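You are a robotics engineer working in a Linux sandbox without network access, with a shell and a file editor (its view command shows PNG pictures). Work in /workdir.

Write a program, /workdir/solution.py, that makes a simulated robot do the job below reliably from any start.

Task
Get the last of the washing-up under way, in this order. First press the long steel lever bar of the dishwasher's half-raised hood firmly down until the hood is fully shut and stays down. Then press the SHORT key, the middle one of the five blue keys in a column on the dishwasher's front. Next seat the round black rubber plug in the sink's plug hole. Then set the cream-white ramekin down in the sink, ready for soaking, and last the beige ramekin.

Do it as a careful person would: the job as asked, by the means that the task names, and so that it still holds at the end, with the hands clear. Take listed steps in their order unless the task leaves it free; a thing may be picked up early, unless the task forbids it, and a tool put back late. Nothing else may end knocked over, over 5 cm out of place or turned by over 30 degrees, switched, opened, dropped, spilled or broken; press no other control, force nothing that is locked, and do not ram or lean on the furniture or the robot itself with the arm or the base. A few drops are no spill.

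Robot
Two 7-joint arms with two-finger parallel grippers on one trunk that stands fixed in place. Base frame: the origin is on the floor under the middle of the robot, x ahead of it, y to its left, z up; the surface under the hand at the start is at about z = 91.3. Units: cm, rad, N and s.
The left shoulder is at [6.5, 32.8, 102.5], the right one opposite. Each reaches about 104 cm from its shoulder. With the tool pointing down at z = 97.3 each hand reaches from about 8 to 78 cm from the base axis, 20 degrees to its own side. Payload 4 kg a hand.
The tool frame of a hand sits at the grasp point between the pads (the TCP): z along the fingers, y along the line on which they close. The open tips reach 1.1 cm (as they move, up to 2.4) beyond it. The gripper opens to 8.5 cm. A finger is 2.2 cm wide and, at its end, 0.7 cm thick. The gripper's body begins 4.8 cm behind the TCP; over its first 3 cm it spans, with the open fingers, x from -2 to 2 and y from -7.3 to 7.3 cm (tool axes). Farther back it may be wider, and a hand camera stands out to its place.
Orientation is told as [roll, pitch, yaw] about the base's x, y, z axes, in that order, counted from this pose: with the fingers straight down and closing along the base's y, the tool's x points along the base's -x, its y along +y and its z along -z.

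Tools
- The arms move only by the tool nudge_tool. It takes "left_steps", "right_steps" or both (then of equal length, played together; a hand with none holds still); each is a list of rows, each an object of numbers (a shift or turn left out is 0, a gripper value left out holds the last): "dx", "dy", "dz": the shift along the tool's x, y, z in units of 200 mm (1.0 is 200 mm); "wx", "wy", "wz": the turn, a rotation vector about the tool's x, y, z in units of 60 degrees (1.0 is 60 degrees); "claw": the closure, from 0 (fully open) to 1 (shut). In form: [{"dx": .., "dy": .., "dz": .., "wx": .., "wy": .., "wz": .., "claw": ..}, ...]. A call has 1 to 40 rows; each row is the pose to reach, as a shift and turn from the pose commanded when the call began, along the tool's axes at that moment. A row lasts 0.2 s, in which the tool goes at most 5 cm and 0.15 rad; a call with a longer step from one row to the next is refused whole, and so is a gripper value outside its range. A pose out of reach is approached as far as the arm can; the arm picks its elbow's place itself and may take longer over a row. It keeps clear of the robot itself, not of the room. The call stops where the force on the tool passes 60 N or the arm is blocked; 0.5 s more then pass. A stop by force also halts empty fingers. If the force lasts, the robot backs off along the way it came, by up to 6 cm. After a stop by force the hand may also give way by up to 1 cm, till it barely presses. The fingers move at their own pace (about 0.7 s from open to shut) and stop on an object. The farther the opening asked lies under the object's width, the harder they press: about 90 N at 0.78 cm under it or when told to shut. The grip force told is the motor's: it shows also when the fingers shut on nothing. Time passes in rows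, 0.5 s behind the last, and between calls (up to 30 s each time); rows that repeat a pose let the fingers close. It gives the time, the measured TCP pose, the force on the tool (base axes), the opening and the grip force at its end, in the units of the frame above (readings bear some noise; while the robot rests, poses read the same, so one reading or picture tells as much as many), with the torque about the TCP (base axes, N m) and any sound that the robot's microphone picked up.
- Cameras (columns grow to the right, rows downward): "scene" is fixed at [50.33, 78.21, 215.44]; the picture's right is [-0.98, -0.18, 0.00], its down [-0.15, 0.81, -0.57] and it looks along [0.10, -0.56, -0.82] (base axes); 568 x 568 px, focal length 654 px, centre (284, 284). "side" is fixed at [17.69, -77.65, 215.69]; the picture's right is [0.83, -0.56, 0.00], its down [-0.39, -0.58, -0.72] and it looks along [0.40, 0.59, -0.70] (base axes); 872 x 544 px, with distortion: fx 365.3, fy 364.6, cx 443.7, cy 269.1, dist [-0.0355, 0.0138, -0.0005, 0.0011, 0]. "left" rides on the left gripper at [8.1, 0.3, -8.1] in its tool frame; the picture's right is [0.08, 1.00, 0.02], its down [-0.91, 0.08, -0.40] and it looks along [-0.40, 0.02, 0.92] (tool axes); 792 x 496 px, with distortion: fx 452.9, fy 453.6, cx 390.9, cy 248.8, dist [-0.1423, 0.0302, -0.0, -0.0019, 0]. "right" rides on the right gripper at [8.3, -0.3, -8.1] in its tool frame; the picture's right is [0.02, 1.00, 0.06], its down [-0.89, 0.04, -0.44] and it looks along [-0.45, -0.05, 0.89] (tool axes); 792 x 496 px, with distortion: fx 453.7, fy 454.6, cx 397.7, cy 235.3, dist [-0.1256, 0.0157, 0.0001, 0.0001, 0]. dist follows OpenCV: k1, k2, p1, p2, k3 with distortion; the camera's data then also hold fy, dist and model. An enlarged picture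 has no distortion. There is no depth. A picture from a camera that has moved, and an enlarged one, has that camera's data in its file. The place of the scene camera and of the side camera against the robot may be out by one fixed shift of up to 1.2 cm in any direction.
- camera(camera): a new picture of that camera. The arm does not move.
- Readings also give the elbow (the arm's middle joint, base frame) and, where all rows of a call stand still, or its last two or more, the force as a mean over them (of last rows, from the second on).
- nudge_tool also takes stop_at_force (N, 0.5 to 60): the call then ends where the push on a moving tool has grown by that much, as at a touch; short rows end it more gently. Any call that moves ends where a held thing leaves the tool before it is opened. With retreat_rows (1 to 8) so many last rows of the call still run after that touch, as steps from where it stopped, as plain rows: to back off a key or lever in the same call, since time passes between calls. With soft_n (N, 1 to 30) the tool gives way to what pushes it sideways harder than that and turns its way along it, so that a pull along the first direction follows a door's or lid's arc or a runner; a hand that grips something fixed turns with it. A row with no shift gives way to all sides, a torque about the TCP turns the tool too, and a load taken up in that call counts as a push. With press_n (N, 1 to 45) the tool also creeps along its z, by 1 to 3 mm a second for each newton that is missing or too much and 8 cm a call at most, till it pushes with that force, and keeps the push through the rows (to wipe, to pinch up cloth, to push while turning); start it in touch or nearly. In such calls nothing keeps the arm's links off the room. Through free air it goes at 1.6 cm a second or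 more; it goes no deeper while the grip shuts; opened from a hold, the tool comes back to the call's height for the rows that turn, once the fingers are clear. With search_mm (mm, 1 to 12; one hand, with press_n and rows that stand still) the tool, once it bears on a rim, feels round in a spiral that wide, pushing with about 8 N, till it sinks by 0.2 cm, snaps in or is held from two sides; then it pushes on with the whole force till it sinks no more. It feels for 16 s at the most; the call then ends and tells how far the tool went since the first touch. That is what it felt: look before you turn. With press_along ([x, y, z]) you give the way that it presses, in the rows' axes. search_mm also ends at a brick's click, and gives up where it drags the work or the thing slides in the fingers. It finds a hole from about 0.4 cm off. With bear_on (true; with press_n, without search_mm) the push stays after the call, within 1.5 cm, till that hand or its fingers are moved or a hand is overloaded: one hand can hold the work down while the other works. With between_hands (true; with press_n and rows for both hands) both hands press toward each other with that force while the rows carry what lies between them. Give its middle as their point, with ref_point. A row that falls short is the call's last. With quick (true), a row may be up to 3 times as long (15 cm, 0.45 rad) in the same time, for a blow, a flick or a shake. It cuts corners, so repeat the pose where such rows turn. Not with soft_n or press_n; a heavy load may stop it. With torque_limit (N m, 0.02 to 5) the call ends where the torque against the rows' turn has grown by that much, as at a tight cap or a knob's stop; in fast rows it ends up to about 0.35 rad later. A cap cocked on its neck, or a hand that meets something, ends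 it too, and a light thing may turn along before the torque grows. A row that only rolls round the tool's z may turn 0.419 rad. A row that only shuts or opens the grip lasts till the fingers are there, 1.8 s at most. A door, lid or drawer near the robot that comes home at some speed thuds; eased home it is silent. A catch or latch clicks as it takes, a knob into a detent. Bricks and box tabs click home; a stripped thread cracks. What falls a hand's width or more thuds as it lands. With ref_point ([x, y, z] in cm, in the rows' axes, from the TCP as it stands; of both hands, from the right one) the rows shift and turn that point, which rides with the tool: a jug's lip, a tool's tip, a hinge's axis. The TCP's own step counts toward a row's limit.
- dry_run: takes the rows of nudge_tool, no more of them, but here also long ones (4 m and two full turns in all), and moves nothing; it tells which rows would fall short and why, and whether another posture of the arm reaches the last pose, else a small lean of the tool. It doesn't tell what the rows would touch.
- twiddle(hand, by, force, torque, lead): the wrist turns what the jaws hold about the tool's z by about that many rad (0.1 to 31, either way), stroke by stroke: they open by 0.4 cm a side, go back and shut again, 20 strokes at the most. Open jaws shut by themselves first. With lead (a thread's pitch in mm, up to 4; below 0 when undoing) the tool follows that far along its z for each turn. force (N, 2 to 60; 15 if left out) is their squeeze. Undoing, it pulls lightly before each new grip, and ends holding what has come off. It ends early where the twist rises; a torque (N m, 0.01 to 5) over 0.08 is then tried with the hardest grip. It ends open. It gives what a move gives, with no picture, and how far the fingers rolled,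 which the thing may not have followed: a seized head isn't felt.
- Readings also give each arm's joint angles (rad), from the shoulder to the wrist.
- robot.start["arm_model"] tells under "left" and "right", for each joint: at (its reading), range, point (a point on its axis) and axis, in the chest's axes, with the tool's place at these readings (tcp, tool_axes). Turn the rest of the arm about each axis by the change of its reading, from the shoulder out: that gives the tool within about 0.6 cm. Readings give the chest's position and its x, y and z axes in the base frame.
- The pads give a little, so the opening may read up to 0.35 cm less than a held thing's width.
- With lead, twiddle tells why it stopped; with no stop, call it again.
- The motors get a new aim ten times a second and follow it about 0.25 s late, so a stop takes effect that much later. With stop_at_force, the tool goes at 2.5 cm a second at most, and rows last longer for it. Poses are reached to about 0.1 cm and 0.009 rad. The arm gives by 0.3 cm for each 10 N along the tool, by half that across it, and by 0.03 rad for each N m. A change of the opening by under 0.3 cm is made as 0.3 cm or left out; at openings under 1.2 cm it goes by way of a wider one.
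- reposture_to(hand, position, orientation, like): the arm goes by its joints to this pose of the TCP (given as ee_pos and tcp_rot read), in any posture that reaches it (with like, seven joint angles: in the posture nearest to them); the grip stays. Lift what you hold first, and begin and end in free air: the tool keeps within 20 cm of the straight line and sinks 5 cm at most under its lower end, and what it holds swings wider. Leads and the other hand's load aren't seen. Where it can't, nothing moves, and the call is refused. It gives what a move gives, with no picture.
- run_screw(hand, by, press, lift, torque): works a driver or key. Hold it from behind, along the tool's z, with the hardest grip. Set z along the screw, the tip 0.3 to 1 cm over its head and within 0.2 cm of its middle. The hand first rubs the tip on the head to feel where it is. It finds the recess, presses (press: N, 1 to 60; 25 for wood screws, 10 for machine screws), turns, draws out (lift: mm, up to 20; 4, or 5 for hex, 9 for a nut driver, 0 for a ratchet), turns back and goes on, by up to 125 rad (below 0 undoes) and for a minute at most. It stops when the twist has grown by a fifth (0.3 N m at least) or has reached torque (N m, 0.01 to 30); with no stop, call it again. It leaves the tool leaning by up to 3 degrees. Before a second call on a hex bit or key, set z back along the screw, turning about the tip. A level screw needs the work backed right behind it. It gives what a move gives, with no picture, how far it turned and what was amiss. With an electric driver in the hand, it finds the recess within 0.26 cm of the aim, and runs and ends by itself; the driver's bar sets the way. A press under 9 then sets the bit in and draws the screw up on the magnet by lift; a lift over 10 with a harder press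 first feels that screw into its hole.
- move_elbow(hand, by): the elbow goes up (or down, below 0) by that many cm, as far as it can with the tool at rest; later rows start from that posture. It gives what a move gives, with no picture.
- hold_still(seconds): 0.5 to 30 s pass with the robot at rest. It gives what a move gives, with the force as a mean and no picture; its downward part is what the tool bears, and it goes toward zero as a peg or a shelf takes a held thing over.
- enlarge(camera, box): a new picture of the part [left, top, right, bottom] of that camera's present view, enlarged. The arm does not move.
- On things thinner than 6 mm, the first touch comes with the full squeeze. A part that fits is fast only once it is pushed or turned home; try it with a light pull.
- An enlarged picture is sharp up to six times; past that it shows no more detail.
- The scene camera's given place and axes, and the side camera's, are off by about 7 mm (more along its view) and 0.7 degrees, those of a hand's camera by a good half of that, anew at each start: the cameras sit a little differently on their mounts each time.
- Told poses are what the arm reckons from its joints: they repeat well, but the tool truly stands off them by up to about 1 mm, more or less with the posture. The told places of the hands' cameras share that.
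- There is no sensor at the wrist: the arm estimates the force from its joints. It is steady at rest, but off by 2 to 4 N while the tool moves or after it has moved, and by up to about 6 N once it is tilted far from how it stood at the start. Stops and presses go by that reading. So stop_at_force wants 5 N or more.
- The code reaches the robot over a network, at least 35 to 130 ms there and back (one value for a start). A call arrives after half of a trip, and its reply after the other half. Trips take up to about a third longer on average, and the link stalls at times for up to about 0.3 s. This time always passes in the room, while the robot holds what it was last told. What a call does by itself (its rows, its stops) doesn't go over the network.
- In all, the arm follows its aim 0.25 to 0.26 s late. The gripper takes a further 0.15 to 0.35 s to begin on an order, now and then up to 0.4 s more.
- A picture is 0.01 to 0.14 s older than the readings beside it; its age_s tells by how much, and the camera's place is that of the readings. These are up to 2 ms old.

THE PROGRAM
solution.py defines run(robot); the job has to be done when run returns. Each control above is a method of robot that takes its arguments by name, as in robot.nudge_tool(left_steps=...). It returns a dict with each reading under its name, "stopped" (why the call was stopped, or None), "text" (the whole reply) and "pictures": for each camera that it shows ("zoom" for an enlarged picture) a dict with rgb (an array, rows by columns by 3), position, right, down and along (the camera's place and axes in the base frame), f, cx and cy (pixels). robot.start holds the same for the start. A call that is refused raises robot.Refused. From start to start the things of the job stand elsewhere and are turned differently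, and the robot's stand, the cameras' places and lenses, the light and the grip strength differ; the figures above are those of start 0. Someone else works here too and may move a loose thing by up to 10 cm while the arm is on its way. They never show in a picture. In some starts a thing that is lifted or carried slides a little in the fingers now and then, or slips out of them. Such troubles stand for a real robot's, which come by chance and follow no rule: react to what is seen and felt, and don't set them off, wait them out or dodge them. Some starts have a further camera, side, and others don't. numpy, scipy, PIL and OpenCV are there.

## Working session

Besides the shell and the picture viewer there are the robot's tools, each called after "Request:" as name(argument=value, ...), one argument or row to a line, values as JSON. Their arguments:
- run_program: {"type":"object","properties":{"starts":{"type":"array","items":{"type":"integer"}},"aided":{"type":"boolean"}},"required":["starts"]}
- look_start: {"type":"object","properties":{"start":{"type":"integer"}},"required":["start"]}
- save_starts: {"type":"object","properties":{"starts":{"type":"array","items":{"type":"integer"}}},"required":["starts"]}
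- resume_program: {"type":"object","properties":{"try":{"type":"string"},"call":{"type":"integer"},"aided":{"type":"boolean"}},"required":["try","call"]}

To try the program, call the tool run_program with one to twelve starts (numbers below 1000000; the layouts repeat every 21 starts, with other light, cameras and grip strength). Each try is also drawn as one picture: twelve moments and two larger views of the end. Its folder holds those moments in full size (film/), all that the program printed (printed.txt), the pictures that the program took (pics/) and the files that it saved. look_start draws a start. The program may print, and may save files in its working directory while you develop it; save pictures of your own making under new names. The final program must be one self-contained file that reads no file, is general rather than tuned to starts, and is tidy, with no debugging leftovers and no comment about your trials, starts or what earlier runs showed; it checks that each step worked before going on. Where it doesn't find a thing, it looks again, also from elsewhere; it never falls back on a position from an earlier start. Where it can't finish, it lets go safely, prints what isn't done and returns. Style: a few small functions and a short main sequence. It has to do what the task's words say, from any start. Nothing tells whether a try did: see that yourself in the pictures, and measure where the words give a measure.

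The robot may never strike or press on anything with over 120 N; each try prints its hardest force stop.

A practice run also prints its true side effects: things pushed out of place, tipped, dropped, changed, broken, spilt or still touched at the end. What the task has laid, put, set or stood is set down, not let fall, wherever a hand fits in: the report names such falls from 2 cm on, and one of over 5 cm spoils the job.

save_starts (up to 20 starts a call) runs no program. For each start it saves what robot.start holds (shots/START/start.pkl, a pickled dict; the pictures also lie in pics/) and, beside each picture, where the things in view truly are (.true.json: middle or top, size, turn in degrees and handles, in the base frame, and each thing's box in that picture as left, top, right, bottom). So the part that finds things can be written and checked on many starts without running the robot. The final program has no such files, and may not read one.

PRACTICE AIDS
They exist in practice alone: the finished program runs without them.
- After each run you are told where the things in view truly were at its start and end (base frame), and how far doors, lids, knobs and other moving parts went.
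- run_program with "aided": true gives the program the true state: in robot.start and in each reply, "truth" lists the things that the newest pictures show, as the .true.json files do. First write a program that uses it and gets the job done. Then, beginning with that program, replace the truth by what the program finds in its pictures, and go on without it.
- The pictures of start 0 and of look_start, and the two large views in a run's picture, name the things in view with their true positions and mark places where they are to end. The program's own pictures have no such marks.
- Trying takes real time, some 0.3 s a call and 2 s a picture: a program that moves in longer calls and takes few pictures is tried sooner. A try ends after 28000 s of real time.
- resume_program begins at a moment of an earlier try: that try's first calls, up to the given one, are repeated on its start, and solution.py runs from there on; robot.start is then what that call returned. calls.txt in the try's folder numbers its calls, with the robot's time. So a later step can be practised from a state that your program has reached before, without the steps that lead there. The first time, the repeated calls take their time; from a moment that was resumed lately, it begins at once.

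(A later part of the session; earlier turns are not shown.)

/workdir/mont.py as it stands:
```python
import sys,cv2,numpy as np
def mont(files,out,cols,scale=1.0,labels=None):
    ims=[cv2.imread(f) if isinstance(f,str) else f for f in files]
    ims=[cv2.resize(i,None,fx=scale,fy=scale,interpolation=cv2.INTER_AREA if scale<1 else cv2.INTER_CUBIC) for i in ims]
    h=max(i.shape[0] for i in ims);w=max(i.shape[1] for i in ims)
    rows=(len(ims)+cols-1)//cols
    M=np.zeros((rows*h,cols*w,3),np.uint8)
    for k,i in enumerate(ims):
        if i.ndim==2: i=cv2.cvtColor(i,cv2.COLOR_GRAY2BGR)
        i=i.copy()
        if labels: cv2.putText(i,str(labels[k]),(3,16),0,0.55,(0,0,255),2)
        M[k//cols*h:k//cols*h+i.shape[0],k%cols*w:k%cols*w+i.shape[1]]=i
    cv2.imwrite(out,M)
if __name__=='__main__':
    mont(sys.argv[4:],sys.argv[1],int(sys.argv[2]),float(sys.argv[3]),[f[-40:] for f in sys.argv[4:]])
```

View /workdir/v/right.png

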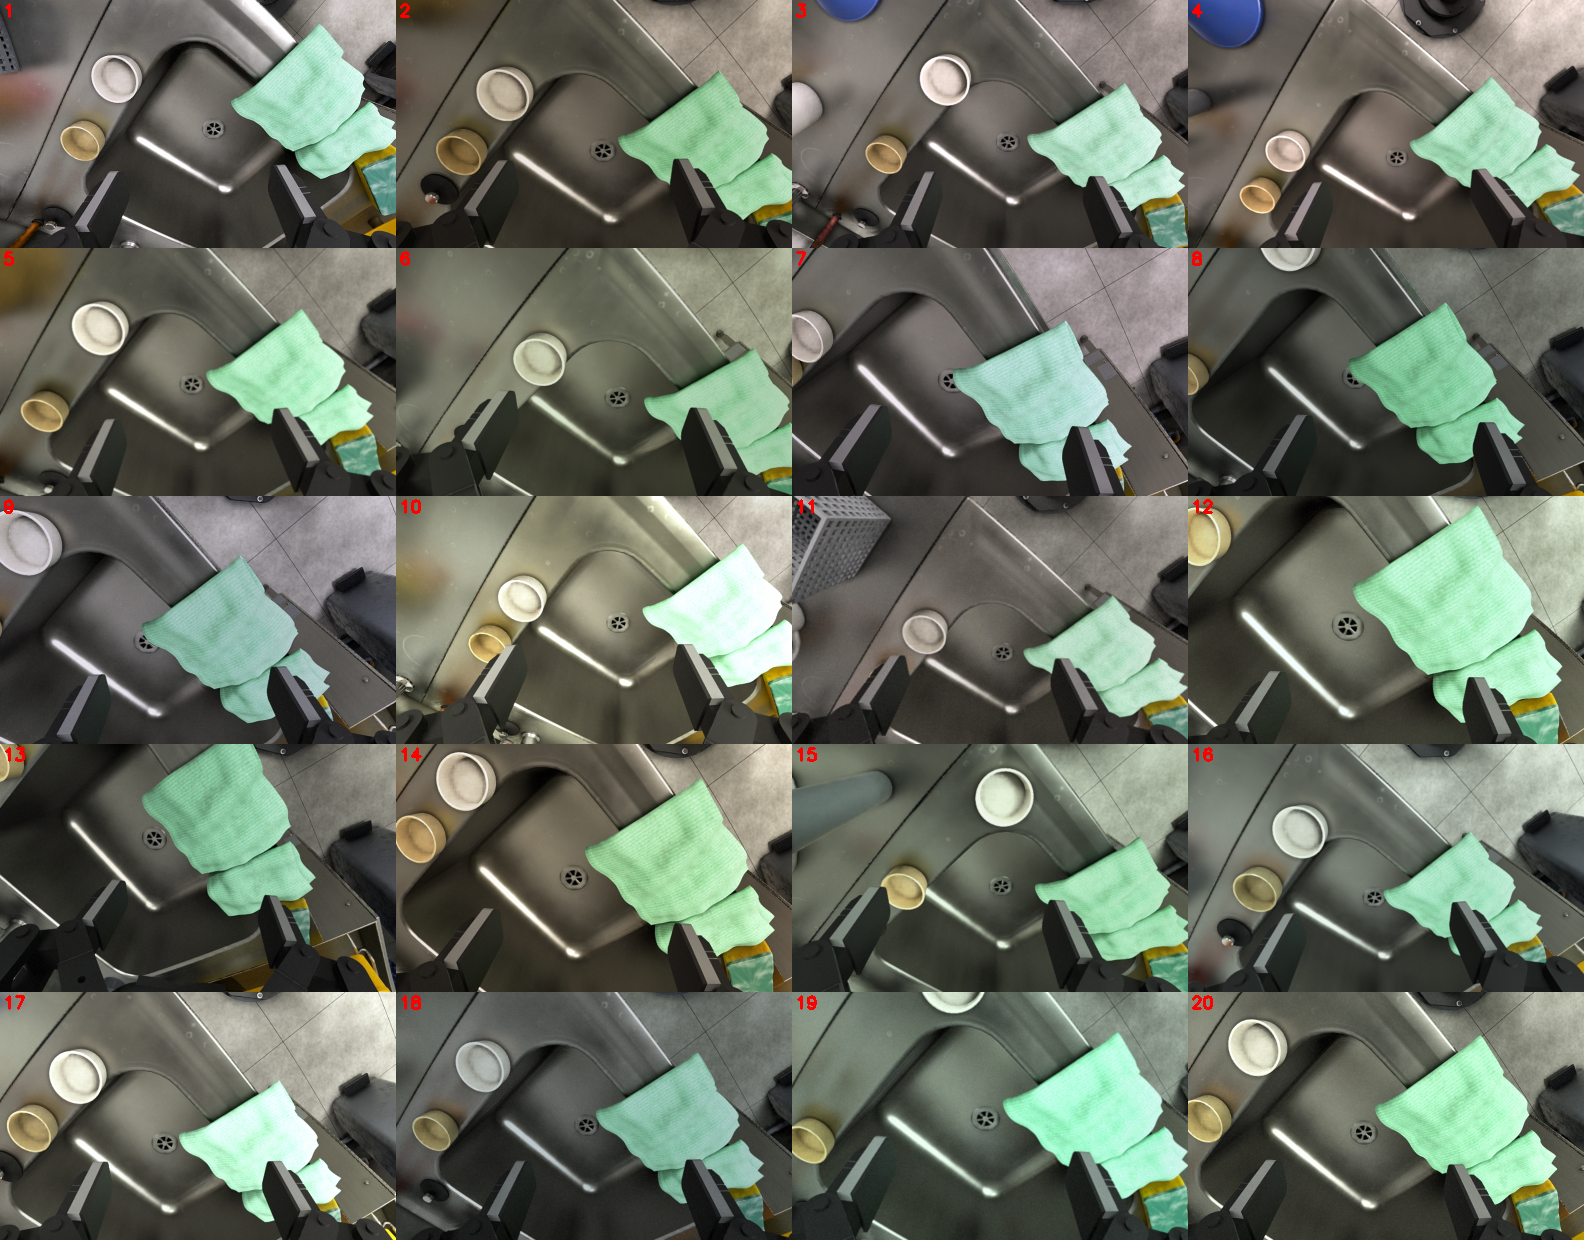

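View /workdir/v/left.png

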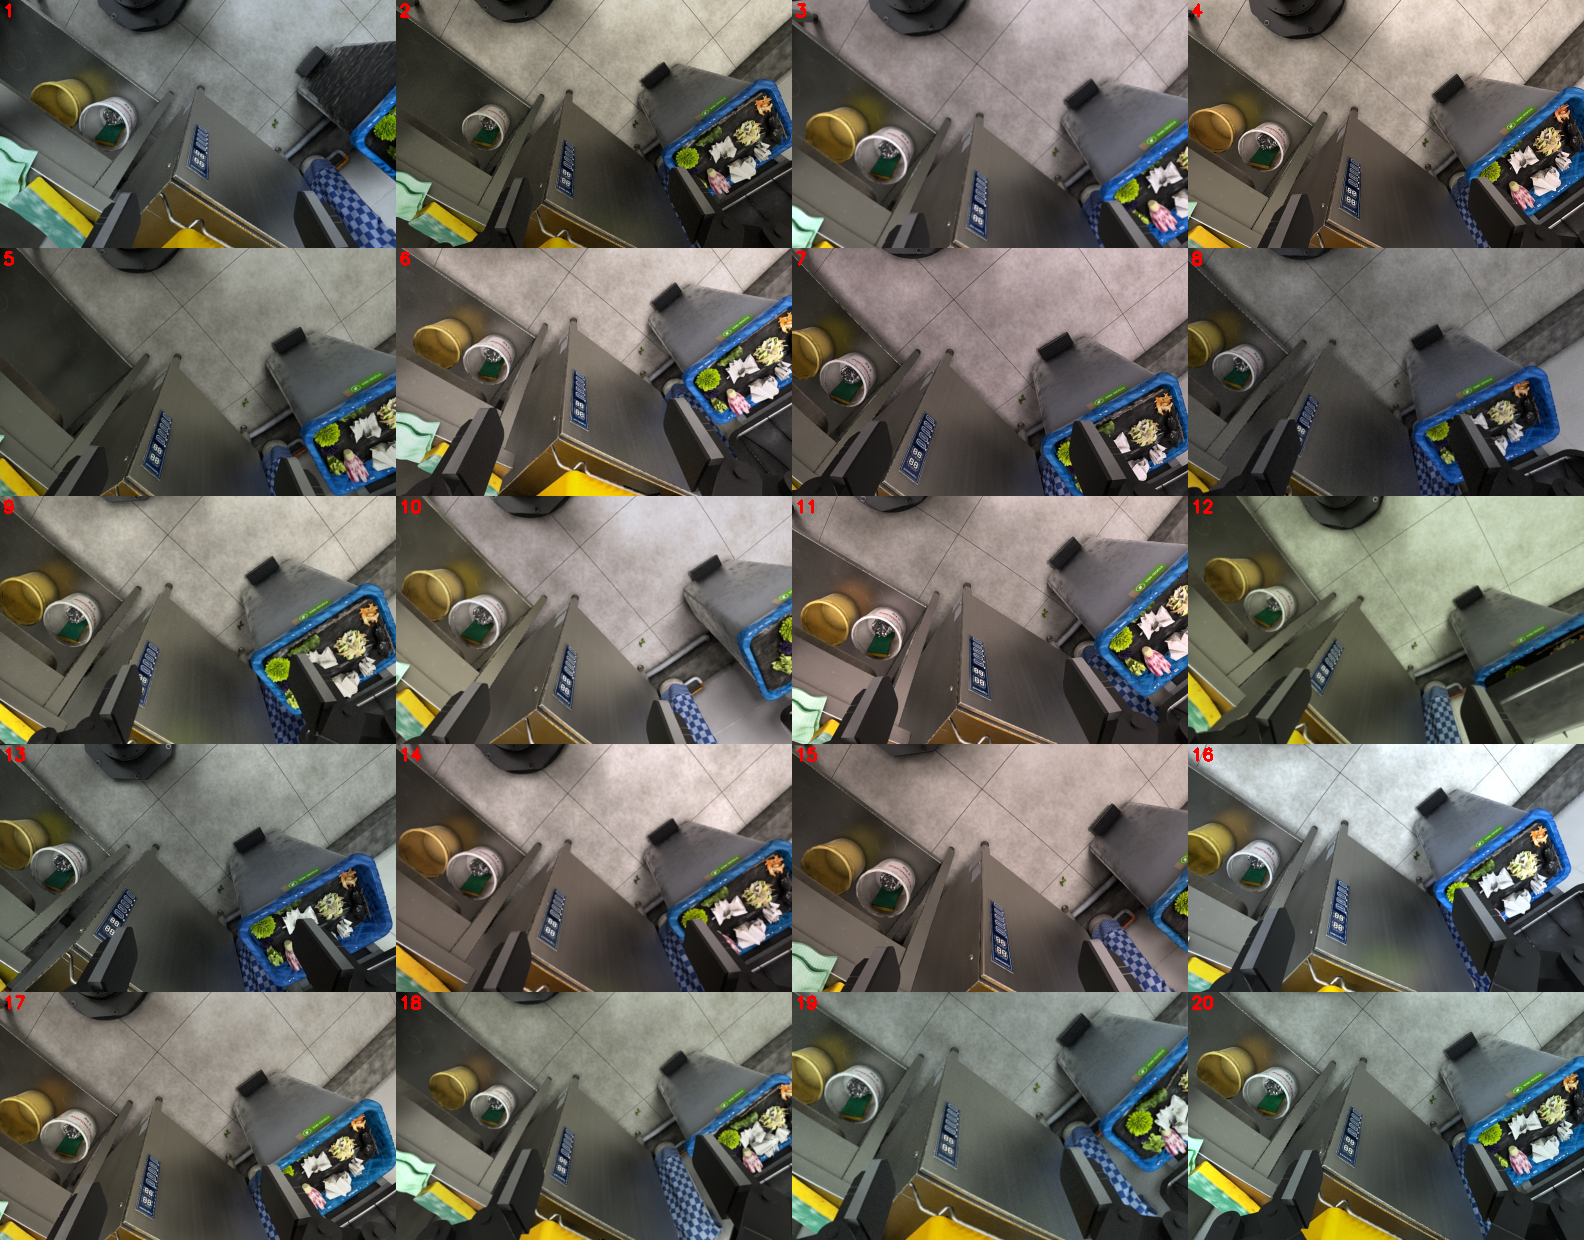

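View /workdir/v/scene.png

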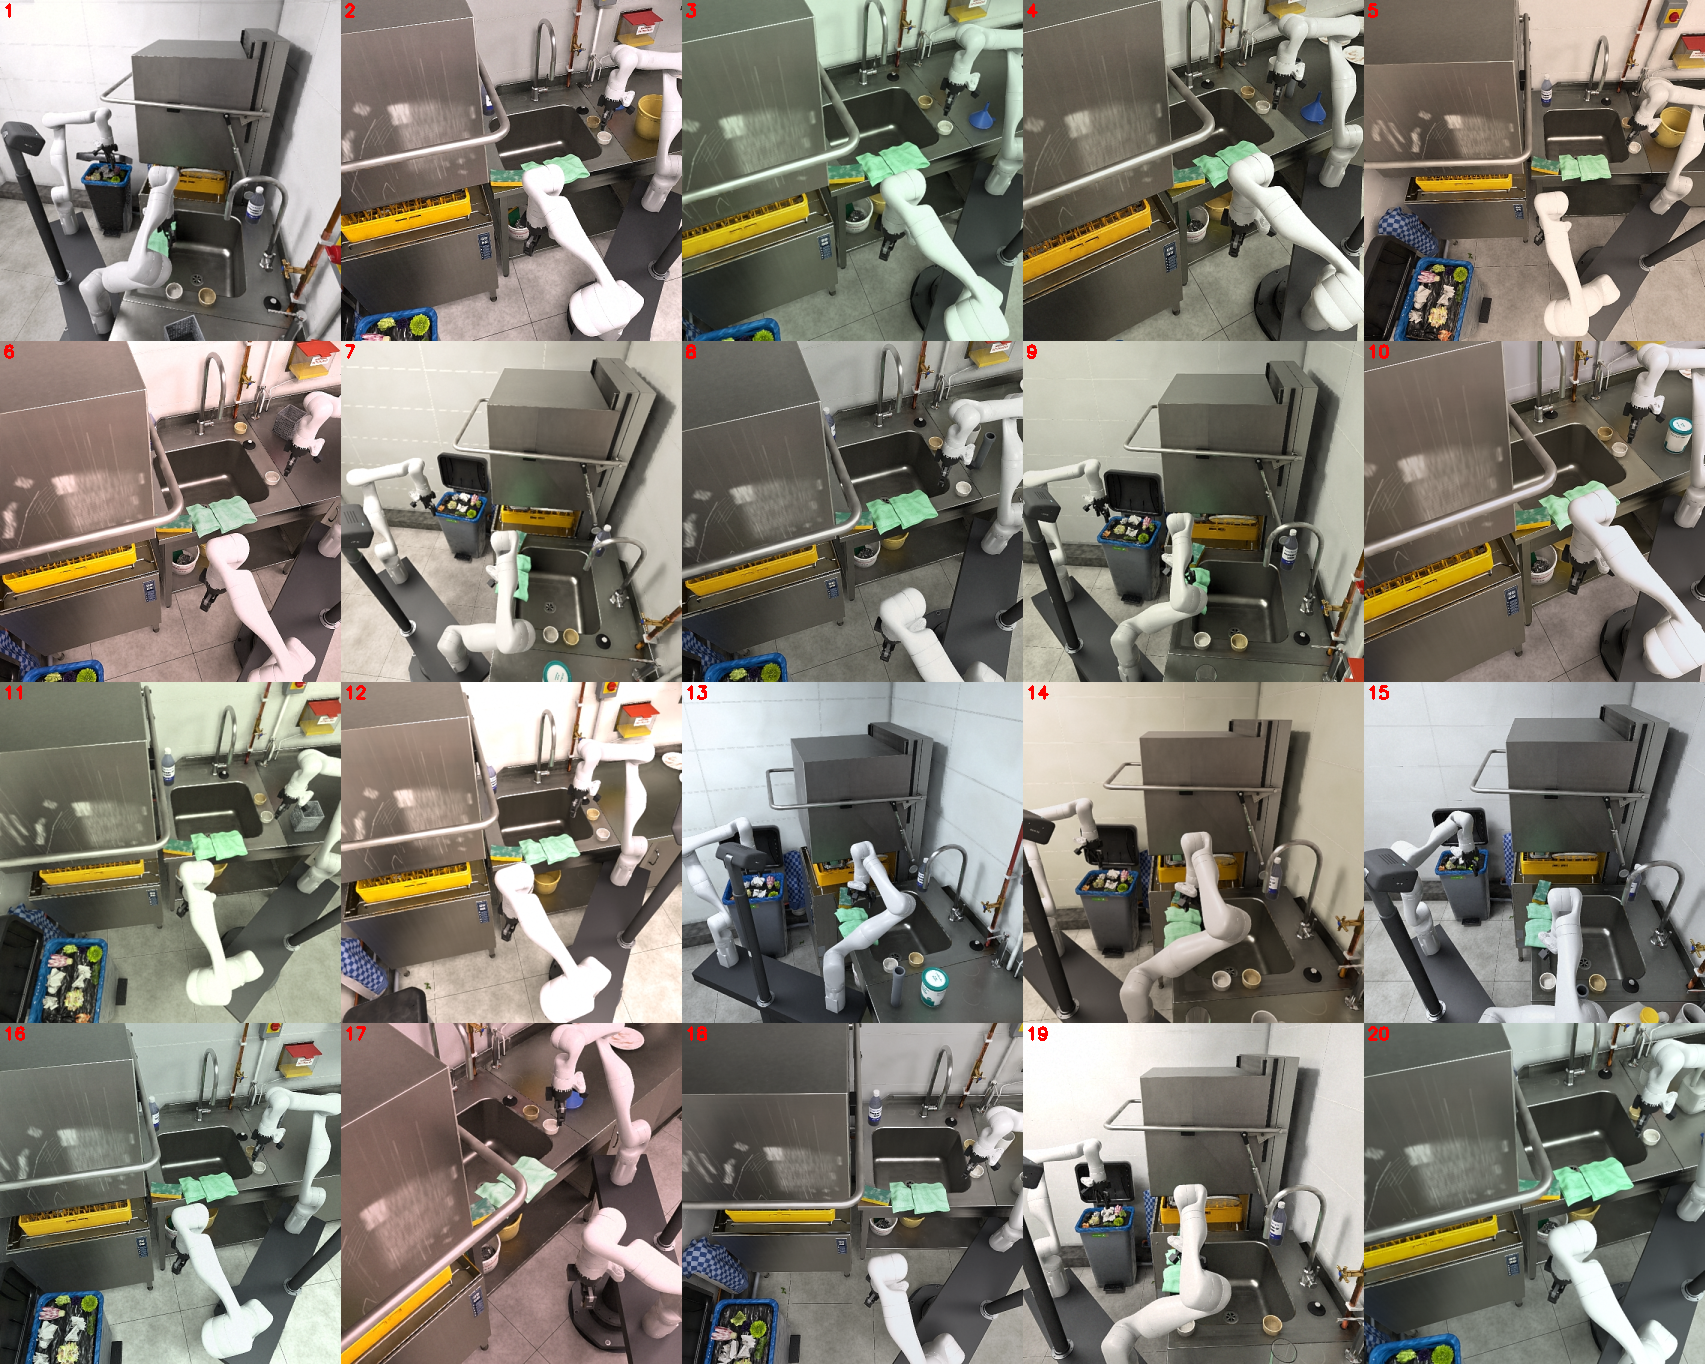

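```bash
cd /workdir; cat > tr.py <<'E'
import json,pickle,numpy as np
def truth(s):
    t=json.load(open(f'/workdir/shots/{s%21}/pics/000_scene.true.json'))['things']
    g=lambda n:[x for x in t if x['name']==n]
    h=g('hood handle')[0];k=g('short wash key')[0];p=g('sink plug')[0];o=g('plug hole')[0]
    d=np.array(o['top'])-np.array(h['handles'][0])
    return dict(t=t,h=h,key=np.array(k['handles'][0]),kax=np.array(k['axis']),plug=np.array(p['centre']),hole=np.array(o['top']),ram=[np.array(r['centre']) for r in g('ramekin')],ang=np.arctan2(d[1],d[0]))
if __name__=='__main__':
  np.set_printoptions(precision=1,suppress=True,linewidth=200)
  off=np.mean([np.arctan2(truth(s)['kax'][1],truth(s)['kax'][0])-truth(s)['ang'] for s in range(21)]);print(off)
  for s in range(21):
    T=truth(s);a=T['ang']+off
    R=np.array([[np.cos(a),np.sin(a),0],[-np.sin(a),np.cos(a),0],[0,0,1]])
    f=lambda p:R@(np.array(p)-T['hole'])
    if s<2: print('key',f(T['key']),'h',f(T['h']['handles'][0]),f(T['h']['handles'][1]),'piv',f(T['h']['pivot']),'c',f(T['h']['centre']))
    print(s,round(np.degrees(a),1),'base',f([0,0,0]),'Rsh',f([6.5,-32.8,102.5]),'Lsh',f([6.5,32.8,102.5]),'plug',f(T['plug']),[f(r) for r in T['ram']])
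    print('      ',[(x['name'],f(x['centre']).round(0).tolist(),x.get('size')) for x in T['t'] if x['name'] not in('hood handle','short wash key','sink plug','plug hole','sink','ramekin','microfibre cloth','scouring sponge')])
  print([x for x in truth(1)['t'] if x['name'] in('spray tap spout','drain key','long wash key')])
E
python3 tr.py
python3 -c "
from mont import *
import json
ims=[]
for s,c in ((2,'right'),(16,'right'),(18,'right'),(23,'right'),(37,'right'),(14,'scene'),(35,'scene'),(0,'scene')):
    t=json.load(open(f'shots/{s}/pics/000_{c}.true.json'))['things']
    b=[x for x in t if x['name']=='sink plug'][0]['box']
    im=cv2.imread(f'shots/{s}/pics/000_{c}.png');x=(b[0]+b[2])//2;y=(b[1]+b[3])//2;r=60 if c=='right' else 40
    ims.append(cv2.resize(cv2.getRectSubPix(im,(2*r,2*r),(x,y)),(360,360),interpolation=cv2.INTER_CUBIC))
mont(ims,'v/a.png',4)
"
```

```text
0.7654890872278428
key [-44.4  41.8   6.7] h [-59.5  57.2  90.8] [-43.9  34.1  90.3] piv [24.  34.2 88. ] c [-27.7  70.3  89.6]
0 -44.2 base [-75.3 -27.6 -62.4] Rsh [-47.8 -46.6  40.1] Lsh [-93.5   0.5  40.1] plug [ 29.9 -27.2  30.3] [array([-17.8, -28. ,  30.4]), array([ -3.5, -28.2,  30.4])]
       [('cutlery basket', [5.0, -49.0, 36.0], [11.0, 11.0, 12.5])]
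key [-44.4  41.8   6.7] h [-59.5  57.2  90.8] [-44.   34.   90.3] piv [23.9 34.1 88. ] c [-27.6  70.3  89.6]
1 -40.2 base [-65.2 -15.8 -61.8] Rsh [-39.  -36.7  40.7] Lsh [-81.4  13.4  40.7] plug [ 31.6 -25.6  30.3] [array([ -9. , -28.3,  30.4]), array([  4.9, -28.2,  30.4])]
       [('cutlery basket', [-2.0, -50.0, 36.0], [11.0, 11.0, 12.5]), ('deep insert pan', [-25.0, 55.0, 46.0], [16.2, 15.6, 14.2]), ('spray tap spout', [23.0, -6.0, 65.0], None), ('drain key', [-44.0, 42.0, 12.0], None), ('long wash key', [-44.0, 42.0, 9.0], None)]
2 -44.3 base [-71.6 -22.2 -62.2] Rsh [-44.  -41.1  40.3] Lsh [-89.9   5.9  40.3] plug [ 13.3 -27.9  30.4] [array([-11.7, -28.2,  30.5]), array([  1.1, -28.3,  30.5])]
       [('yellow pail', [-12.0, -55.0, 37.0], [18.6, 18.6, 15.1])]
3 -43.8 base [-71.8 -23.3 -61.5] Rsh [-44.4 -42.5  41. ] Lsh [-89.8   4.8  41. ] plug [ 28.9 -22.6  30.4] [array([-15.7, -28.3,  30.4]), array([  3.5, -28.1,  30.4])]
       [('funnel', [-17.0, -49.0, 36.0], [13.3, 11.3, 11.8]), ('mug', [8.0, -46.0, 34.0], [11.6, 7.8, 9.5])]
4 -43.8 base [-70.8 -20.6 -61.8] Rsh [-43.4 -39.8  40.7] Lsh [-88.8   7.6  40.7] plug [ 26.9 -14.8  30.3] [array([ -2.9, -28.2,  30.4]), array([ 10.1, -28.2,  30.4])]
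       [('funnel', [-18.0, -47.0, 36.0], [14.0, 11.9, 13.0]), ('overflow pipe', [-1.0, -46.0, 40.0], [5.0, 4.8, 20.7])]
5 -46.2 base [-71.4 -22.7 -62.1] Rsh [-43.2 -40.7  40.4] Lsh [-90.6   4.7  40.4] plug [ 27.4 -18.7  30.4] [array([-12.8, -28.3,  30.5]), array([  6.7, -28.1,  30.5])]
       [('yellow pail', [-4.0, -51.0, 37.0], [19.1, 19.1, 15.8])]
6 -40.6 base [-72.6 -25.2 -62.7] Rsh [-46.3 -45.8  39.8] Lsh [-89.1   3.9  39.8] plug [ 14.2 -28.   30.4] [array([-11.6, -28.3,  30.4]), array([ 26.4, -27.8,  30.4])]
       []
7 -49.9 base [-76.2 -22.5 -61.5] Rsh [-46.9 -38.7  41. ] Lsh [-97.1   3.6  41. ] plug [ 21.3 -28.   30.4] [array([ -3.7, -28.3,  30.4]), array([  5.8, -28.3,  30.4])]
       [('lid', [-3.0, -47.0, 42.0], [11.2, 11.2, 1.0]), ('stain powder tub', [-3.0, -47.0, 36.0], [10.4, 10.4, 12.5])]
8 -50.8 base [-76.2 -19.3 -61.4] Rsh [-46.7 -35.   41.1] Lsh [-97.5   6.5  41.1] plug [ 24.8 -27.5  30.4] [array([-23.1, -27.9,  30.4]), array([  7.2, -28.1,  30.4])]
       [('overflow pipe', [-12.0, -41.0, 40.0], [5.0, 4.8, 20.7])]
9 -48.8 base [-75.5 -18.  -63.3] Rsh [-46.5 -34.8  39.2] Lsh [-95.9   8.5  39.2] plug [ 26.8 -22.3  30.3] [array([-15.9, -28.3,  30.4]), array([ -0.3, -27.9,  30.4])]
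       [('tumbler', [-13.0, -48.0, 34.0], [8.0, 7.8, 9.2])]
10 -42.0 base [-68.3 -22.4 -61.9] Rsh [-41.5 -42.4  40.6] Lsh [-85.4   6.3  40.6] plug [ 31.8 -13.   30.3] [array([ -6.1, -28.2,  30.4]), array([  6.2, -28.2,  30.4])]
       [('lid', [-15.0, -52.0, 42.0], [11.2, 11.2, 1.0]), ('stain powder tub', [-15.0, -52.0, 36.0], [10.4, 10.4, 12.5])]
11 -38.8 base [-72.6 -23.3 -62.1] Rsh [-47.  -44.8  40.4] Lsh [-88.1   6.4  40.4] plug [ 27.6 -11.6  30.3] [array([-10. , -28.1,  30.4]), array([  3.6, -28.3,  30.4])]
       [('cutlery basket', [-16.0, -47.0, 36.0], [11.0, 11.0, 12.5]), ('mug', [5.0, -49.0, 34.0], [11.6, 7.8, 9.5])]
12 -51.4 base [-69.7 -18.  -61.8] Rsh [-40.  -33.3  40.7] Lsh [-91.3   7.6  40.7] plug [  6.6 -28.1  30.3] [array([-22.2, -27.4,  30.4]), array([ -6.5, -28.1,  30.4])]
       []
13 -51.4 base [-72.2 -11.4 -62.6] Rsh [-42.6 -26.8  39.9] Lsh [-93.8  14.2  39.9] plug [ 31.7 -27.4  30.4] [array([-15.7, -28. ,  30.5]), array([ -2.6, -28.3,  30.5])]
       [('overflow pipe', [-20.0, -46.0, 40.0], [5.0, 4.8, 20.7])]
14 -47.4 base [-69.7 -17.9 -61.7] Rsh [-41.2 -35.3  40.8] Lsh [-89.5   9.1  40.8] plug [ 25.6 -27.4  30.3] [array([-11.2, -28.1,  30.4]), array([  0.4, -28.2,  30.4])]
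       [('tumbler', [-22.0, -46.0, 34.0], [8.0, 7.8, 9.2]), ('mug', [-1.0, -50.0, 34.0], [11.6, 7.8, 9.5])]
15 -40.2 base [-69.2 -27.1 -62.7] Rsh [-43.  -47.9  39.8] Lsh [-85.4   2.2  39.8] plug [ 12.3 -28.   30.4] [array([-22.7, -27.6,  30.4]), array([ -2. , -28.3,  30.4])]
       [('overflow pipe', [-12.0, -40.0, 39.0], [4.7, 4.5, 19.5]), ('lid', [4.0, -52.0, 58.0], [4.9, 4.9, 2.2]), ('machine detergent can', [4.0, -52.0, 44.0], [18.9, 13.1, 28.9])]
16 -45.3 base [-74.2 -22.8 -63.3] Rsh [-46.3 -41.3  39.2] Lsh [-92.9   4.9  39.2] plug [  9.3 -27.8  30.3] [array([-17.7, -27.8,  30.4]), array([ -4.9, -28.2,  30.4])]
       []
17 -47.9 base [-73.6 -24.2 -62. ] Rsh [-44.9 -41.3  40.5] Lsh [-93.6   2.7  40.5] plug [ 11.5 -28.   30.3] [array([-13.5, -28.2,  30.4]), array([ -1.6, -28.3,  30.4])]
       [('funnel', [-8.0, -48.0, 36.0], [13.6, 11.6, 13.5])]
18 -50.5 base [-72.  -23.2 -62.1] Rsh [-42.5 -39.1  40.4] Lsh [-93.2   2.6  40.4] plug [ 24.9 -21.5  30.3] [array([-10.2, -28.3,  30.4]), array([  6.4, -28.2,  30.4])]
       [('mug', [-20.0, -50.0, 34.0], [11.6, 7.8, 9.5]), ('mug', [8.0, -45.0, 34.0], [11.6, 7.8, 9.5])]
19 -41.8 base [-70.8 -18.4 -61.7] Rsh [-44.1 -38.5  40.8] Lsh [-87.8  10.4  40.8] plug [ 30.2 -20.2  30.4] [array([-23.3, -26.9,  30.4]), array([  9.4, -28.1,  30.4])]
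       [('tumbler', [8.0, -43.0, 34.0], [8.0, 7.8, 9.2])]
20 -45.8 base [-69.5 -18.2 -62. ] Rsh [-41.4 -36.4  40.5] Lsh [-88.5   9.3  40.5] plug [ 31.4 -24.7  30.4] [array([-11.7, -28.2,  30.4]), array([  3.1, -28.2,  30.4])]
       [('funnel', [-21.0, -53.0, 36.0], [13.0, 11.1, 12.2])]
[{'name': 'spray tap spout', 'centre': [73.6, -49.3, 126.9], 'handles': [[63.9, -41.1, 127.0]], 'moves': 'turns', 'axis': [0.0, 0.0, 1.0], 'pivot': [80.0, -54.7, 99.7], 'now': 0.0, 'shut_open': [0.0, 60.0], 'box': [373, 292, 481, 425]}, {'name': 'drain key', 'centre': [53.2, 30.4, 73.7], 'handles': [[53.1, 30.6, 73.7]], 'moves': 'slides', 'axis': [0.76, -0.65, 0.0], 'now': -0.0, 'shut_open': [0.0, 0.2]}, {'name': 'long wash key', 'centre': [53.2, 30.4, 71.1], 'handles': [[53.1, 30.6, 71.1]], 'moves': 'slides', 'axis': [0.76, -0.65, 0.0], 'now': -0.0, 'shut_open': [0.0, 0.2]}]
```

View /workdir/v/a.png

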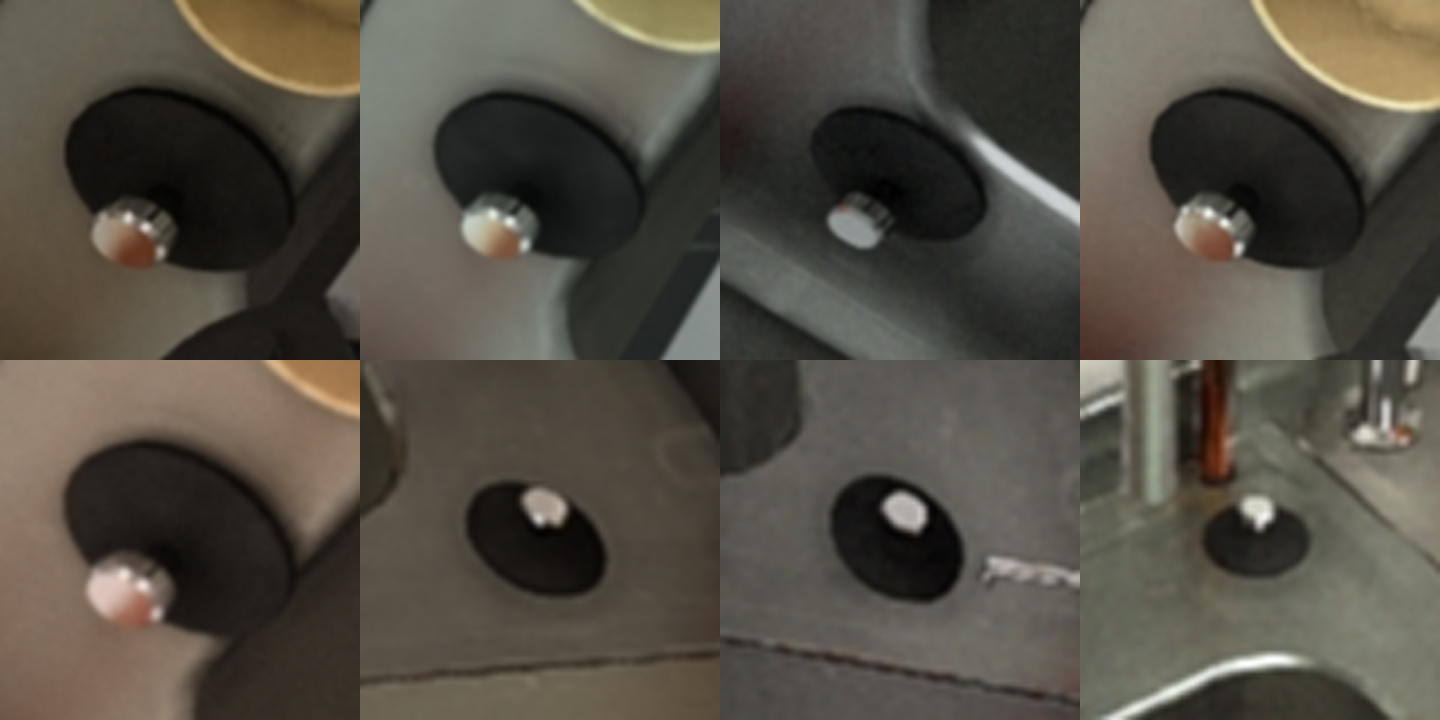

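```bash
cd /workdir; mkdir -p dev; cat > dev/base.py <<'E'
import numpy as np, cv2, pickle, time
from scipy.spatial.transform import Rotation as Rot
np.set_printoptions(precision=2,suppress=True,linewidth=200)
UP=np.array([0,0,1.0])
def unit(v):
    v=np.asarray(v,float); return v/np.linalg.norm(v)
def frame(z,x):
    z=unit(z); x=unit(np.asarray(x,float)-z*np.dot(x,z)); return np.column_stack([x,np.cross(z,x),z])
class Hand:
    def __init__(s,robot,side):
        s.robot,s.side=robot,side; s.take(robot.start,False)
    def take(s,r,pr=True):
        s.r=r; k=s.side
        s.pos=np.array(r[k+'_ee_pos']); s.rot=Rot.from_euler('xyz',r[k+'_tcp_rot']).as_matrix()@np.diag([-1.,1,-1])
        s.force=np.array(r[k+'_ft_force']); s.width=r[k+'_grip_width']
        if pr: print(k,'t',r['clock'],s.pos,'F',s.force,'w',s.width,r[k+'_gripper_force'],'q',r[k+'_joint angles'],'el',r[k+'_elbow'],'stop',r['stopped'],{a:b for a,b in r.items() if not a.startswith(('left_','right_','chest')) and a not in('text','pictures','truth','clock','stopped')}, list(r.get('pictures',{})))
        return r
    def row(s,p,R,claw=None):
        d=s.rot.T@(p-s.pos)/20; w=Rot.from_matrix(s.rot.T@R).as_rotvec()/(np.pi/3)
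        r=dict(zip(('dx','dy','dz','wx','wy','wz'),map(float,[*d,*w])))
        if claw is not None: r['claw']=claw
        return r
    def rows(s,p,R=None,claw=None,step=4.0,turn=0.13):
        R=s.rot if R is None else R; p=np.asarray(p,float)
        w=Rot.from_matrix(s.rot.T@R).as_rotvec()
        n=min(40,int(max(1,np.ceil(np.linalg.norm(p-s.pos)/step),np.ceil(np.linalg.norm(w)/turn))))
        return [s.row(s.pos+(p-s.pos)*k/n,s.rot@Rot.from_rotvec(w*k/n).as_matrix(),claw) for k in range(1,n+1)]
    def play(s,rows,**kw):
        return s.take(s.robot.nudge_tool(**{s.side+'_steps':rows},**kw))
    def move(s,p,R=None,claw=None,step=4.0,**kw):
        return s.play(s.rows(p,R,claw,step),**kw)
    def grip(s,c):
        return s.play([{'claw':c}]*2)
    def repost(s,p,R,like=None):
        o=Rot.from_matrix(R@np.diag([-1.,1,-1])).as_euler('xyz')
        kw={} if like is None else {'like':[float(x) for x in like]}
        return s.take(s.robot.reposture_to(hand=s.side,position=[float(x) for x in p],orientation=[float(x) for x in o],**kw))
def thing(r,n):
    t=r['truth']; t=t['things'] if isinstance(t,dict) else t
    return [x for x in t if x['name']==n]
def room(r):
    h=thing(r,'hood handle')[0]; o=np.array(thing(r,'plug hole')[0]['top']); k=np.array(thing(r,'short wash key')[0]['handles'][0])
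    d=o-k; a=np.arctan2(d[1],d[0])+np.arctan2(41.8,44.4)
    return o,np.array([np.cos(a),np.sin(a),0]),np.array([-np.sin(a),np.cos(a),0])
E
cat > dev/kin.py <<'E'
import numpy as np,pickle
from scipy.spatial.transform import Rotation as Rot
M=pickle.load(open('/workdir/shots/0/start.pkl','rb'))['arm_model']
def fk(side,q):
    m=M[side];R=np.eye(3);t=np.array([0,0,102.48]);P=[];A=[]
    for i in range(7):
        a=np.array(m['axis'][i]);a=a/np.linalg.norm(a);p=np.array(m['point'][i])
        P.append(R@p+t);A.append(R@a)
        Ri=Rot.from_rotvec(a*(q[i]-m['at'][i])).as_matrix()
        t=t+R@(p-Ri@p);R=R@Ri
    return R@np.array(m['tcp'])+t,R@np.array(m['tool_axes']).T,np.array(P),np.array(A)
def ik(side,p,R,q,it=60):
    q=np.array(q,float);rg=np.array(M[side]['range'])
    for _ in range(it):
        x,Rx,P,A=fk(side,q)
        e=np.r_[(p-x)/30,Rot.from_matrix(R@Rx.T).as_rotvec()]
        if np.linalg.norm(e)<1e-3:break
        J=np.vstack([np.cross(A,x-P).T/30,A.T])
        d=J.T@np.linalg.solve(J@J.T+1e-3*np.eye(6),e);d*=min(1,.3/np.abs(d).max())
        q=np.clip(q+d,rg[:,0],rg[:,1])
    return q,np.linalg.norm(e)
def follow(side,q,p,R,n=20):
    p0,R0,_,_=fk(side,q);w=Rot.from_matrix(R0.T@R).as_rotvec();em=0
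    for k in range(1,n+1):
        q,e=ik(side,p0+(p-p0)*k/n,R0@Rot.from_rotvec(w*k/n).as_matrix(),q);em=max(e,em)
    return q,em
E
cat > dev/t1.py <<'E'
import sys;sys.path[:0]=['/workdir','/workdir/dev']
from base import *;from kin import *;from tr import truth
for s in (0,1,8,13,15):
  T=truth(s);u=unit(T['kax']);v=np.cross(UP,u);k=T['key']
  for sg in (1,-1):
    q=M['left']['at'];print(s,sg)
    for name,p,R in (('look',k-20*u+15*UP,frame(u-.7*UP,sg*v)),('key',k-10*u,frame(u,sg*v)),('mid',k-30*u+8*v+45*UP,frame(u,sg*v)),('hi',k-30*u+8*v+84*UP,frame(u,sg*v)),('bar',k-15*u+8*v+84*UP,frame(u,sg*v)),('down',k-5*u+8*v+42*UP,frame(u+.5*UP,sg*v))):
        q,e=follow('left',q,p,R);print('  ',name,q,round(e,3),fk('left',q)[2][[3,5]].round(0).tolist())
E
python3 dev/t1.py
```

```text
0 1
   look [ 1.74 -1.19  2.06  1.99  3.05 -0.28  3.05] 0.568 [[14.0, 71.0, 119.0], [38.0, 60.0, 102.0]]
   key [ 1.73 -2.2   1.81  1.45  3.05 -0.67  3.05] 0.895 [[13.0, 67.0, 78.0], [43.0, 61.0, 71.0]]
   mid [ 1.43 -1.4   1.46  1.61  3.05 -0.85  3.  ] 0.012 [[1.0, 74.0, 110.0], [32.0, 76.0, 114.0]]
   hi [ 1.81 -0.81  1.41  0.48  2.94 -1.48  2.41] 0.0 [[14.0, 62.0, 132.0], [32.0, 76.0, 153.0]]
   bar [ 2.04 -0.78  1.5   0.57  2.99 -1.21  2.41] 0.0 [[20.0, 58.0, 133.0], [43.0, 66.0, 153.0]]
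   down [ 2.07 -2.    1.18  1.57  3.05 -0.43  3.05] 0.452 [[25.0, 66.0, 86.0], [53.0, 57.0, 97.0]]
0 -1
   look [ 1.65 -1.47  1.74  1.99  1.04  0.48  2.19] 0.0 [[11.0, 75.0, 107.0], [38.0, 60.0, 102.0]]
   key [ 1.66 -2.2   1.64  1.58  0.82  0.61  3.05] 0.313 [[10.0, 67.0, 78.0], [41.0, 63.0, 77.0]]
   mid [ 1.49 -1.62  1.17  1.61  0.38  0.89  2.62] 0.0 [[4.0, 75.0, 101.0], [32.0, 76.0, 114.0]]
   hi [ 1.86 -0.89  1.05  0.48  0.19  1.47  2.31] 0.0 [[16.0, 64.0, 129.0], [32.0, 76.0, 153.0]]
   bar [ 2.08 -0.86  1.16  0.57  0.26  1.21  2.28] 0.0 [[22.0, 60.0, 130.0], [43.0, 66.0, 153.0]]
   down [ 2.12 -2.09  1.02  1.59  0.5   0.44  2.99] 0.0 [[26.0, 64.0, 82.0], [53.0, 57.0, 97.0]]
1 1
   look [ 2.74 -1.23 -1.9   2.33 -1.32  2.04  1.8 ] 1.289 [[43.0, 47.0, 116.0], [19.0, 60.0, 101.0]]
   key [ 2.48 -1.76 -2.74  1.86 -1.66  2.04  1.98] 0.001 [[40.0, 57.0, 94.0], [22.0, 57.0, 69.0]]
   mid [ 1.77 -0.59 -2.96  1.85 -1.09  2.04  1.01] 0.001 [[13.0, 56.0, 137.0], [12.0, 76.0, 113.0]]
   hi [ 1.68 -0.34 -3.05  0.89 -1.83  2.04 -0.41] 0.318 [[9.0, 47.0, 142.0], [11.0, 77.0, 152.0]]
   bar [ 2.05 -0.18 -3.05  1.11 -1.67  1.87 -0.29] 0.001 [[11.0, 39.0, 144.0], [23.0, 67.0, 152.0]]
   down [ 2.38 -0.92 -3.05  2.11 -1.7   2.04  1.44] 0.073 [[32.0, 55.0, 128.0], [33.0, 58.0, 97.0]]
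1 -1
   look [ 1.14 -1.57  1.69  2.38  1.18  0.61  2.17] 0.0 [[-11.0, 72.0, 103.0], [19.0, 60.0, 101.0]]
   key [ 0.9  -2.2   2.12  1.93  0.93  0.72  3.05] 0.408 [[-14.0, 61.0, 78.0], [17.0, 63.0, 73.0]]
   mid [ 1.   -1.62  1.18  1.88  0.18  1.02  2.68] 0.0 [[-16.0, 69.0, 101.0], [12.0, 76.0, 113.0]]
   hi [ 1.23 -0.92  0.91  0.92 -0.11  1.42  2.27] 0.0 [[-4.0, 65.0, 128.0], [12.0, 76.0, 152.0]]
   bar [ 1.36 -0.83  0.97  1.14 -0.11  1.07  2.28] 0.0 [[0.0, 63.0, 131.0], [23.0, 67.0, 152.0]]
   down [ 1.61 -2.1   1.32  2.13  0.32  0.24  3.05] 0.0 [[8.0, 70.0, 82.0], [33.0, 58.0, 97.0]]
8 1
   look [ 1.95 -1.2   2.07  2.17  3.05 -0.03  3.05] 0.128 [[22.0, 69.0, 118.0], [39.0, 49.0, 101.0]]
   key [ 1.83 -2.2   1.88  1.62  3.05 -0.43  3.05] 0.936 [[16.0, 66.0, 78.0], [44.0, 52.0, 72.0]]
   mid [ 1.52 -1.4   1.44  1.87  3.04 -0.63  3.02] 0.026 [[5.0, 74.0, 110.0], [35.0, 66.0, 113.0]]
   hi [ 1.69 -0.77  1.28  0.93  2.85 -1.18  2.45] 0.0 [[10.0, 62.0, 133.0], [35.0, 66.0, 152.0]]
   bar [ 2.01 -0.7   1.43  0.92  2.89 -0.95  2.43] 0.0 [[18.0, 57.0, 135.0], [45.0, 55.0, 152.0]]
   down [ 2.25 -2.06  1.19  1.73  3.05 -0.24  3.05] 0.54 [[30.0, 61.0, 83.0], [53.0, 45.0, 96.0]]
8 -1
   look [ 1.93 -1.23  2.03  2.17  1.15  0.06  1.96] 0.0 [[21.0, 70.0, 117.0], [39.0, 49.0, 101.0]]
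   key [ 1.78 -2.2   1.77  1.7   0.89  0.42  3.05] 0.372 [[14.0, 66.0, 78.0], [43.0, 53.0, 76.0]]
   mid [ 1.57 -1.6   1.22  1.87  0.4   0.66  2.56] 0.0 [[7.0, 75.0, 102.0], [35.0, 66.0, 113.0]]
   hi [ 1.79 -0.91  0.97  0.92  0.14  1.16  2.23] 0.0 [[14.0, 65.0, 129.0], [35.0, 66.0, 152.0]]
   bar [ 2.07 -0.83  1.14  0.92  0.2   0.94  2.2 ] 0.0 [[22.0, 60.0, 131.0], [45.0, 55.0, 152.0]]
   down [ 2.29 -2.13  1.08  1.74  0.63  0.25  2.92] 0.0 [[30.0, 59.0, 81.0], [53.0, 44.0, 96.0]]
13 1
   look [ 1.85 -1.17  2.04  2.44  3.05  0.15  3.05] 0.171 [[18.0, 70.0, 119.0], [30.0, 47.0, 102.0]]
   key [ 1.54 -2.2   2.15  1.9   3.05 -0.27  3.05] 1.068 [[6.0, 67.0, 78.0], [32.0, 51.0, 71.0]]
   mid [ 1.32 -1.38  1.36  2.08  2.99 -0.6   2.99] 0.04 [[-3.0, 73.0, 111.0], [27.0, 64.0, 114.0]]
   hi [ 1.4  -0.74  1.09  1.12  2.76 -1.15  2.42] 0.0 [[2.0, 61.0, 134.0], [27.0, 64.0, 153.0]]
   bar [ 1.68 -0.61  1.23  1.17  2.74 -0.88  2.44] 0.0 [[10.0, 56.0, 137.0], [36.0, 52.0, 153.0]]
   down [ 2.15 -2.07  1.28  2.06  3.05  0.01  3.05] 0.529 [[27.0, 64.0, 83.0], [45.0, 42.0, 97.0]]
13 -1
   look [ 1.96 -0.99  2.29  2.44  1.14 -0.31  1.98] 0.0 [[21.0, 65.0, 126.0], [30.0, 47.0, 102.0]]
   key [ 2.07 -1.91  2.55  1.9   1.77 -0.79  2.04] 0.0 [[27.0, 67.0, 89.0], [33.0, 43.0, 69.0]]
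   mid [ 1.46 -0.66  2.2   2.08  2.04 -1.28  0.82] 0.0 [[5.0, 58.0, 136.0], [27.0, 64.0, 114.0]]
   hi [ 1.33 -0.28  1.98  1.12  1.81 -1.64 -0.33] 0.0 [[5.0, 44.0, 143.0], [27.0, 64.0, 153.0]]
   bar [ 1.67 -0.22  1.98  1.17  1.88 -1.29 -0.32] 0.0 [[8.0, 42.0, 144.0], [36.0, 52.0, 153.0]]
   down [ 2.28 -1.18  2.26  2.05  1.37 -1.24  1.66] 0.0 [[32.0, 61.0, 119.0], [45.0, 42.0, 97.0]]
15 1
   look [ 1.72 -2.2   0.61  2.05  1.55  1.69  3.05] 1.997 [[12.0, 67.0, 78.0], [27.0, 66.0, 105.0]]
   key [ 1.42 -2.2   1.99  1.62  0.24  0.63  0.53] 2.078 [[2.0, 67.0, 78.0], [32.0, 63.0, 69.0]]
   mid [ 1.21 -1.36  1.51  1.57 -0.17  1.05 -0.07] 0.0 [[-7.0, 72.0, 112.0], [22.0, 82.0, 114.0]]
   hi [ 1.66 -0.82  1.45  0.35 -0.3   1.67 -0.74] 0.001 [[10.0, 63.0, 132.0], [22.0, 82.0, 153.0]]
   bar [ 1.76 -0.76  1.47  0.65 -0.29  1.3  -0.7 ] 0.0 [[12.0, 61.0, 133.0], [34.0, 72.0, 153.0]]
   down [ 1.77 -1.93  1.34  1.74 -0.19  0.45  0.35] 0.0 [[15.0, 72.0, 88.0], [44.0, 64.0, 98.0]]
15 -1
   look [ 1.37 -1.57  1.63  2.05  1.02  0.69  2.3 ] 0.0 [[-1.0, 74.0, 103.0], [29.0, 66.0, 102.0]]
   key [ 1.33 -2.2   1.74  1.66  0.81  0.74  3.05] 0.302 [[-1.0, 67.0, 78.0], [30.0, 69.0, 76.0]]
   mid [ 1.28 -1.61  1.16  1.57  0.29  1.06  2.67] 0.0 [[-5.0, 74.0, 101.0], [22.0, 82.0, 114.0]]
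   hi [ 1.7  -0.87  1.06  0.34  0.11  1.66  2.32] 0.001 [[11.0, 65.0, 130.0], [22.0, 82.0, 153.0]]
   bar [ 1.81 -0.86  1.11  0.64  0.14  1.28  2.29] 0.0 [[14.0, 64.0, 130.0], [34.0, 72.0, 153.0]]
   down [ 1.83 -2.08  1.11  1.73  0.39  0.47  2.99] 0.0 [[17.0, 69.0, 83.0], [44.0, 64.0, 98.0]]
```

```bash
cd /workdir; cat > dev/e1.py <<'E'
def run(robot):
    L=Hand(robot,'left');R=Hand(robot,'right')
    o,u,v=room(robot.start); P=lambda a,b,c:o+a*u+b*v+c*UP
    L.move([25,50,105],frame([.5,-.3,-.8],[-1,0,0]));robot.camera(camera='left')
    L.move(P(-66,48,20),frame(u-.5*UP,-v));robot.camera(camera='left')
    L.move(P(-54,42,7),frame(u-.1*UP,-v),claw=1);robot.camera(camera='left')
    print(L.r['text'])
    L.move(P(-75,48,40),frame(u,-v),claw=0);robot.camera(camera='left')
    L.move(P(-80,52,70),frame(u+.4*UP,-v));robot.camera(camera='left')
    L.move(P(-75,52,90.8),frame(u,-v));robot.camera(camera='left')
    L.move(P(-59.5,52,90.8),frame(u,-v),stop_at_force=15);robot.camera(camera='left')
    L.grip(1);robot.camera(camera='scene')
    for i in range(6):
        d=-UP if i==0 else unit(L.pos-last)
        last=L.pos
        r=L.move(L.pos+d*10,step=1.5,soft_n=8,stop_at_force=45)
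        print(r['text'][-600:] if r['stopped'] else '', L.rot[:,2], thing(r,'hood handle'))
        if r['stopped']:break
    print(L.r['text'])
    robot.camera(camera='side')
    L.grip(0)
    L.move(L.pos-15*L.rot[:,2]);r=robot.camera(camera='left');print(thing(r,'hood handle'))
    L.move(P(-66,48,20),frame(u-.5*UP,-v),claw=1)
    L.move(P(-50,41.8,6.7),frame(u,-v))
    L.move(P(-49,41.8,6.7),frame(u,-v));robot.camera(camera='left')
    r=L.move(P(-44,41.8,6.7),step=.4,stop_at_force=12);print(r['text'],thing(r,'short wash key'))
    L.move(P(-54,41.8,6.7));robot.camera(camera='left')
    L.move(P(-75,48,40))
    # right
    R.move(P(-15,-15,55),frame(-UP,-u));robot.camera(camera='right')
    R.move(P(-10,-28,55),frame(-UP+.3*u,-u));robot.camera(camera='right')
    R.move(P(5,-28,55),frame(-UP+.6*u,-u));robot.camera(camera='right')
    R.move(P(0,-28,55),frame(-UP+.6*u,-u-v));robot.camera(camera='right')
    R.move(P(-5,-10,45),frame(-UP,-u-v));robot.camera(camera='right')
    R.move(P(-3,-3,15),frame(-UP+.3*u+.3*v,-u-v));robot.camera(camera='right');robot.camera(camera='side');robot.camera(camera='scene')
    R.move(P(-5,-10,45),frame(-UP,-u-v))
E
cat dev/base.py dev/e1.py > solution.py
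```

```text
(no output)
```

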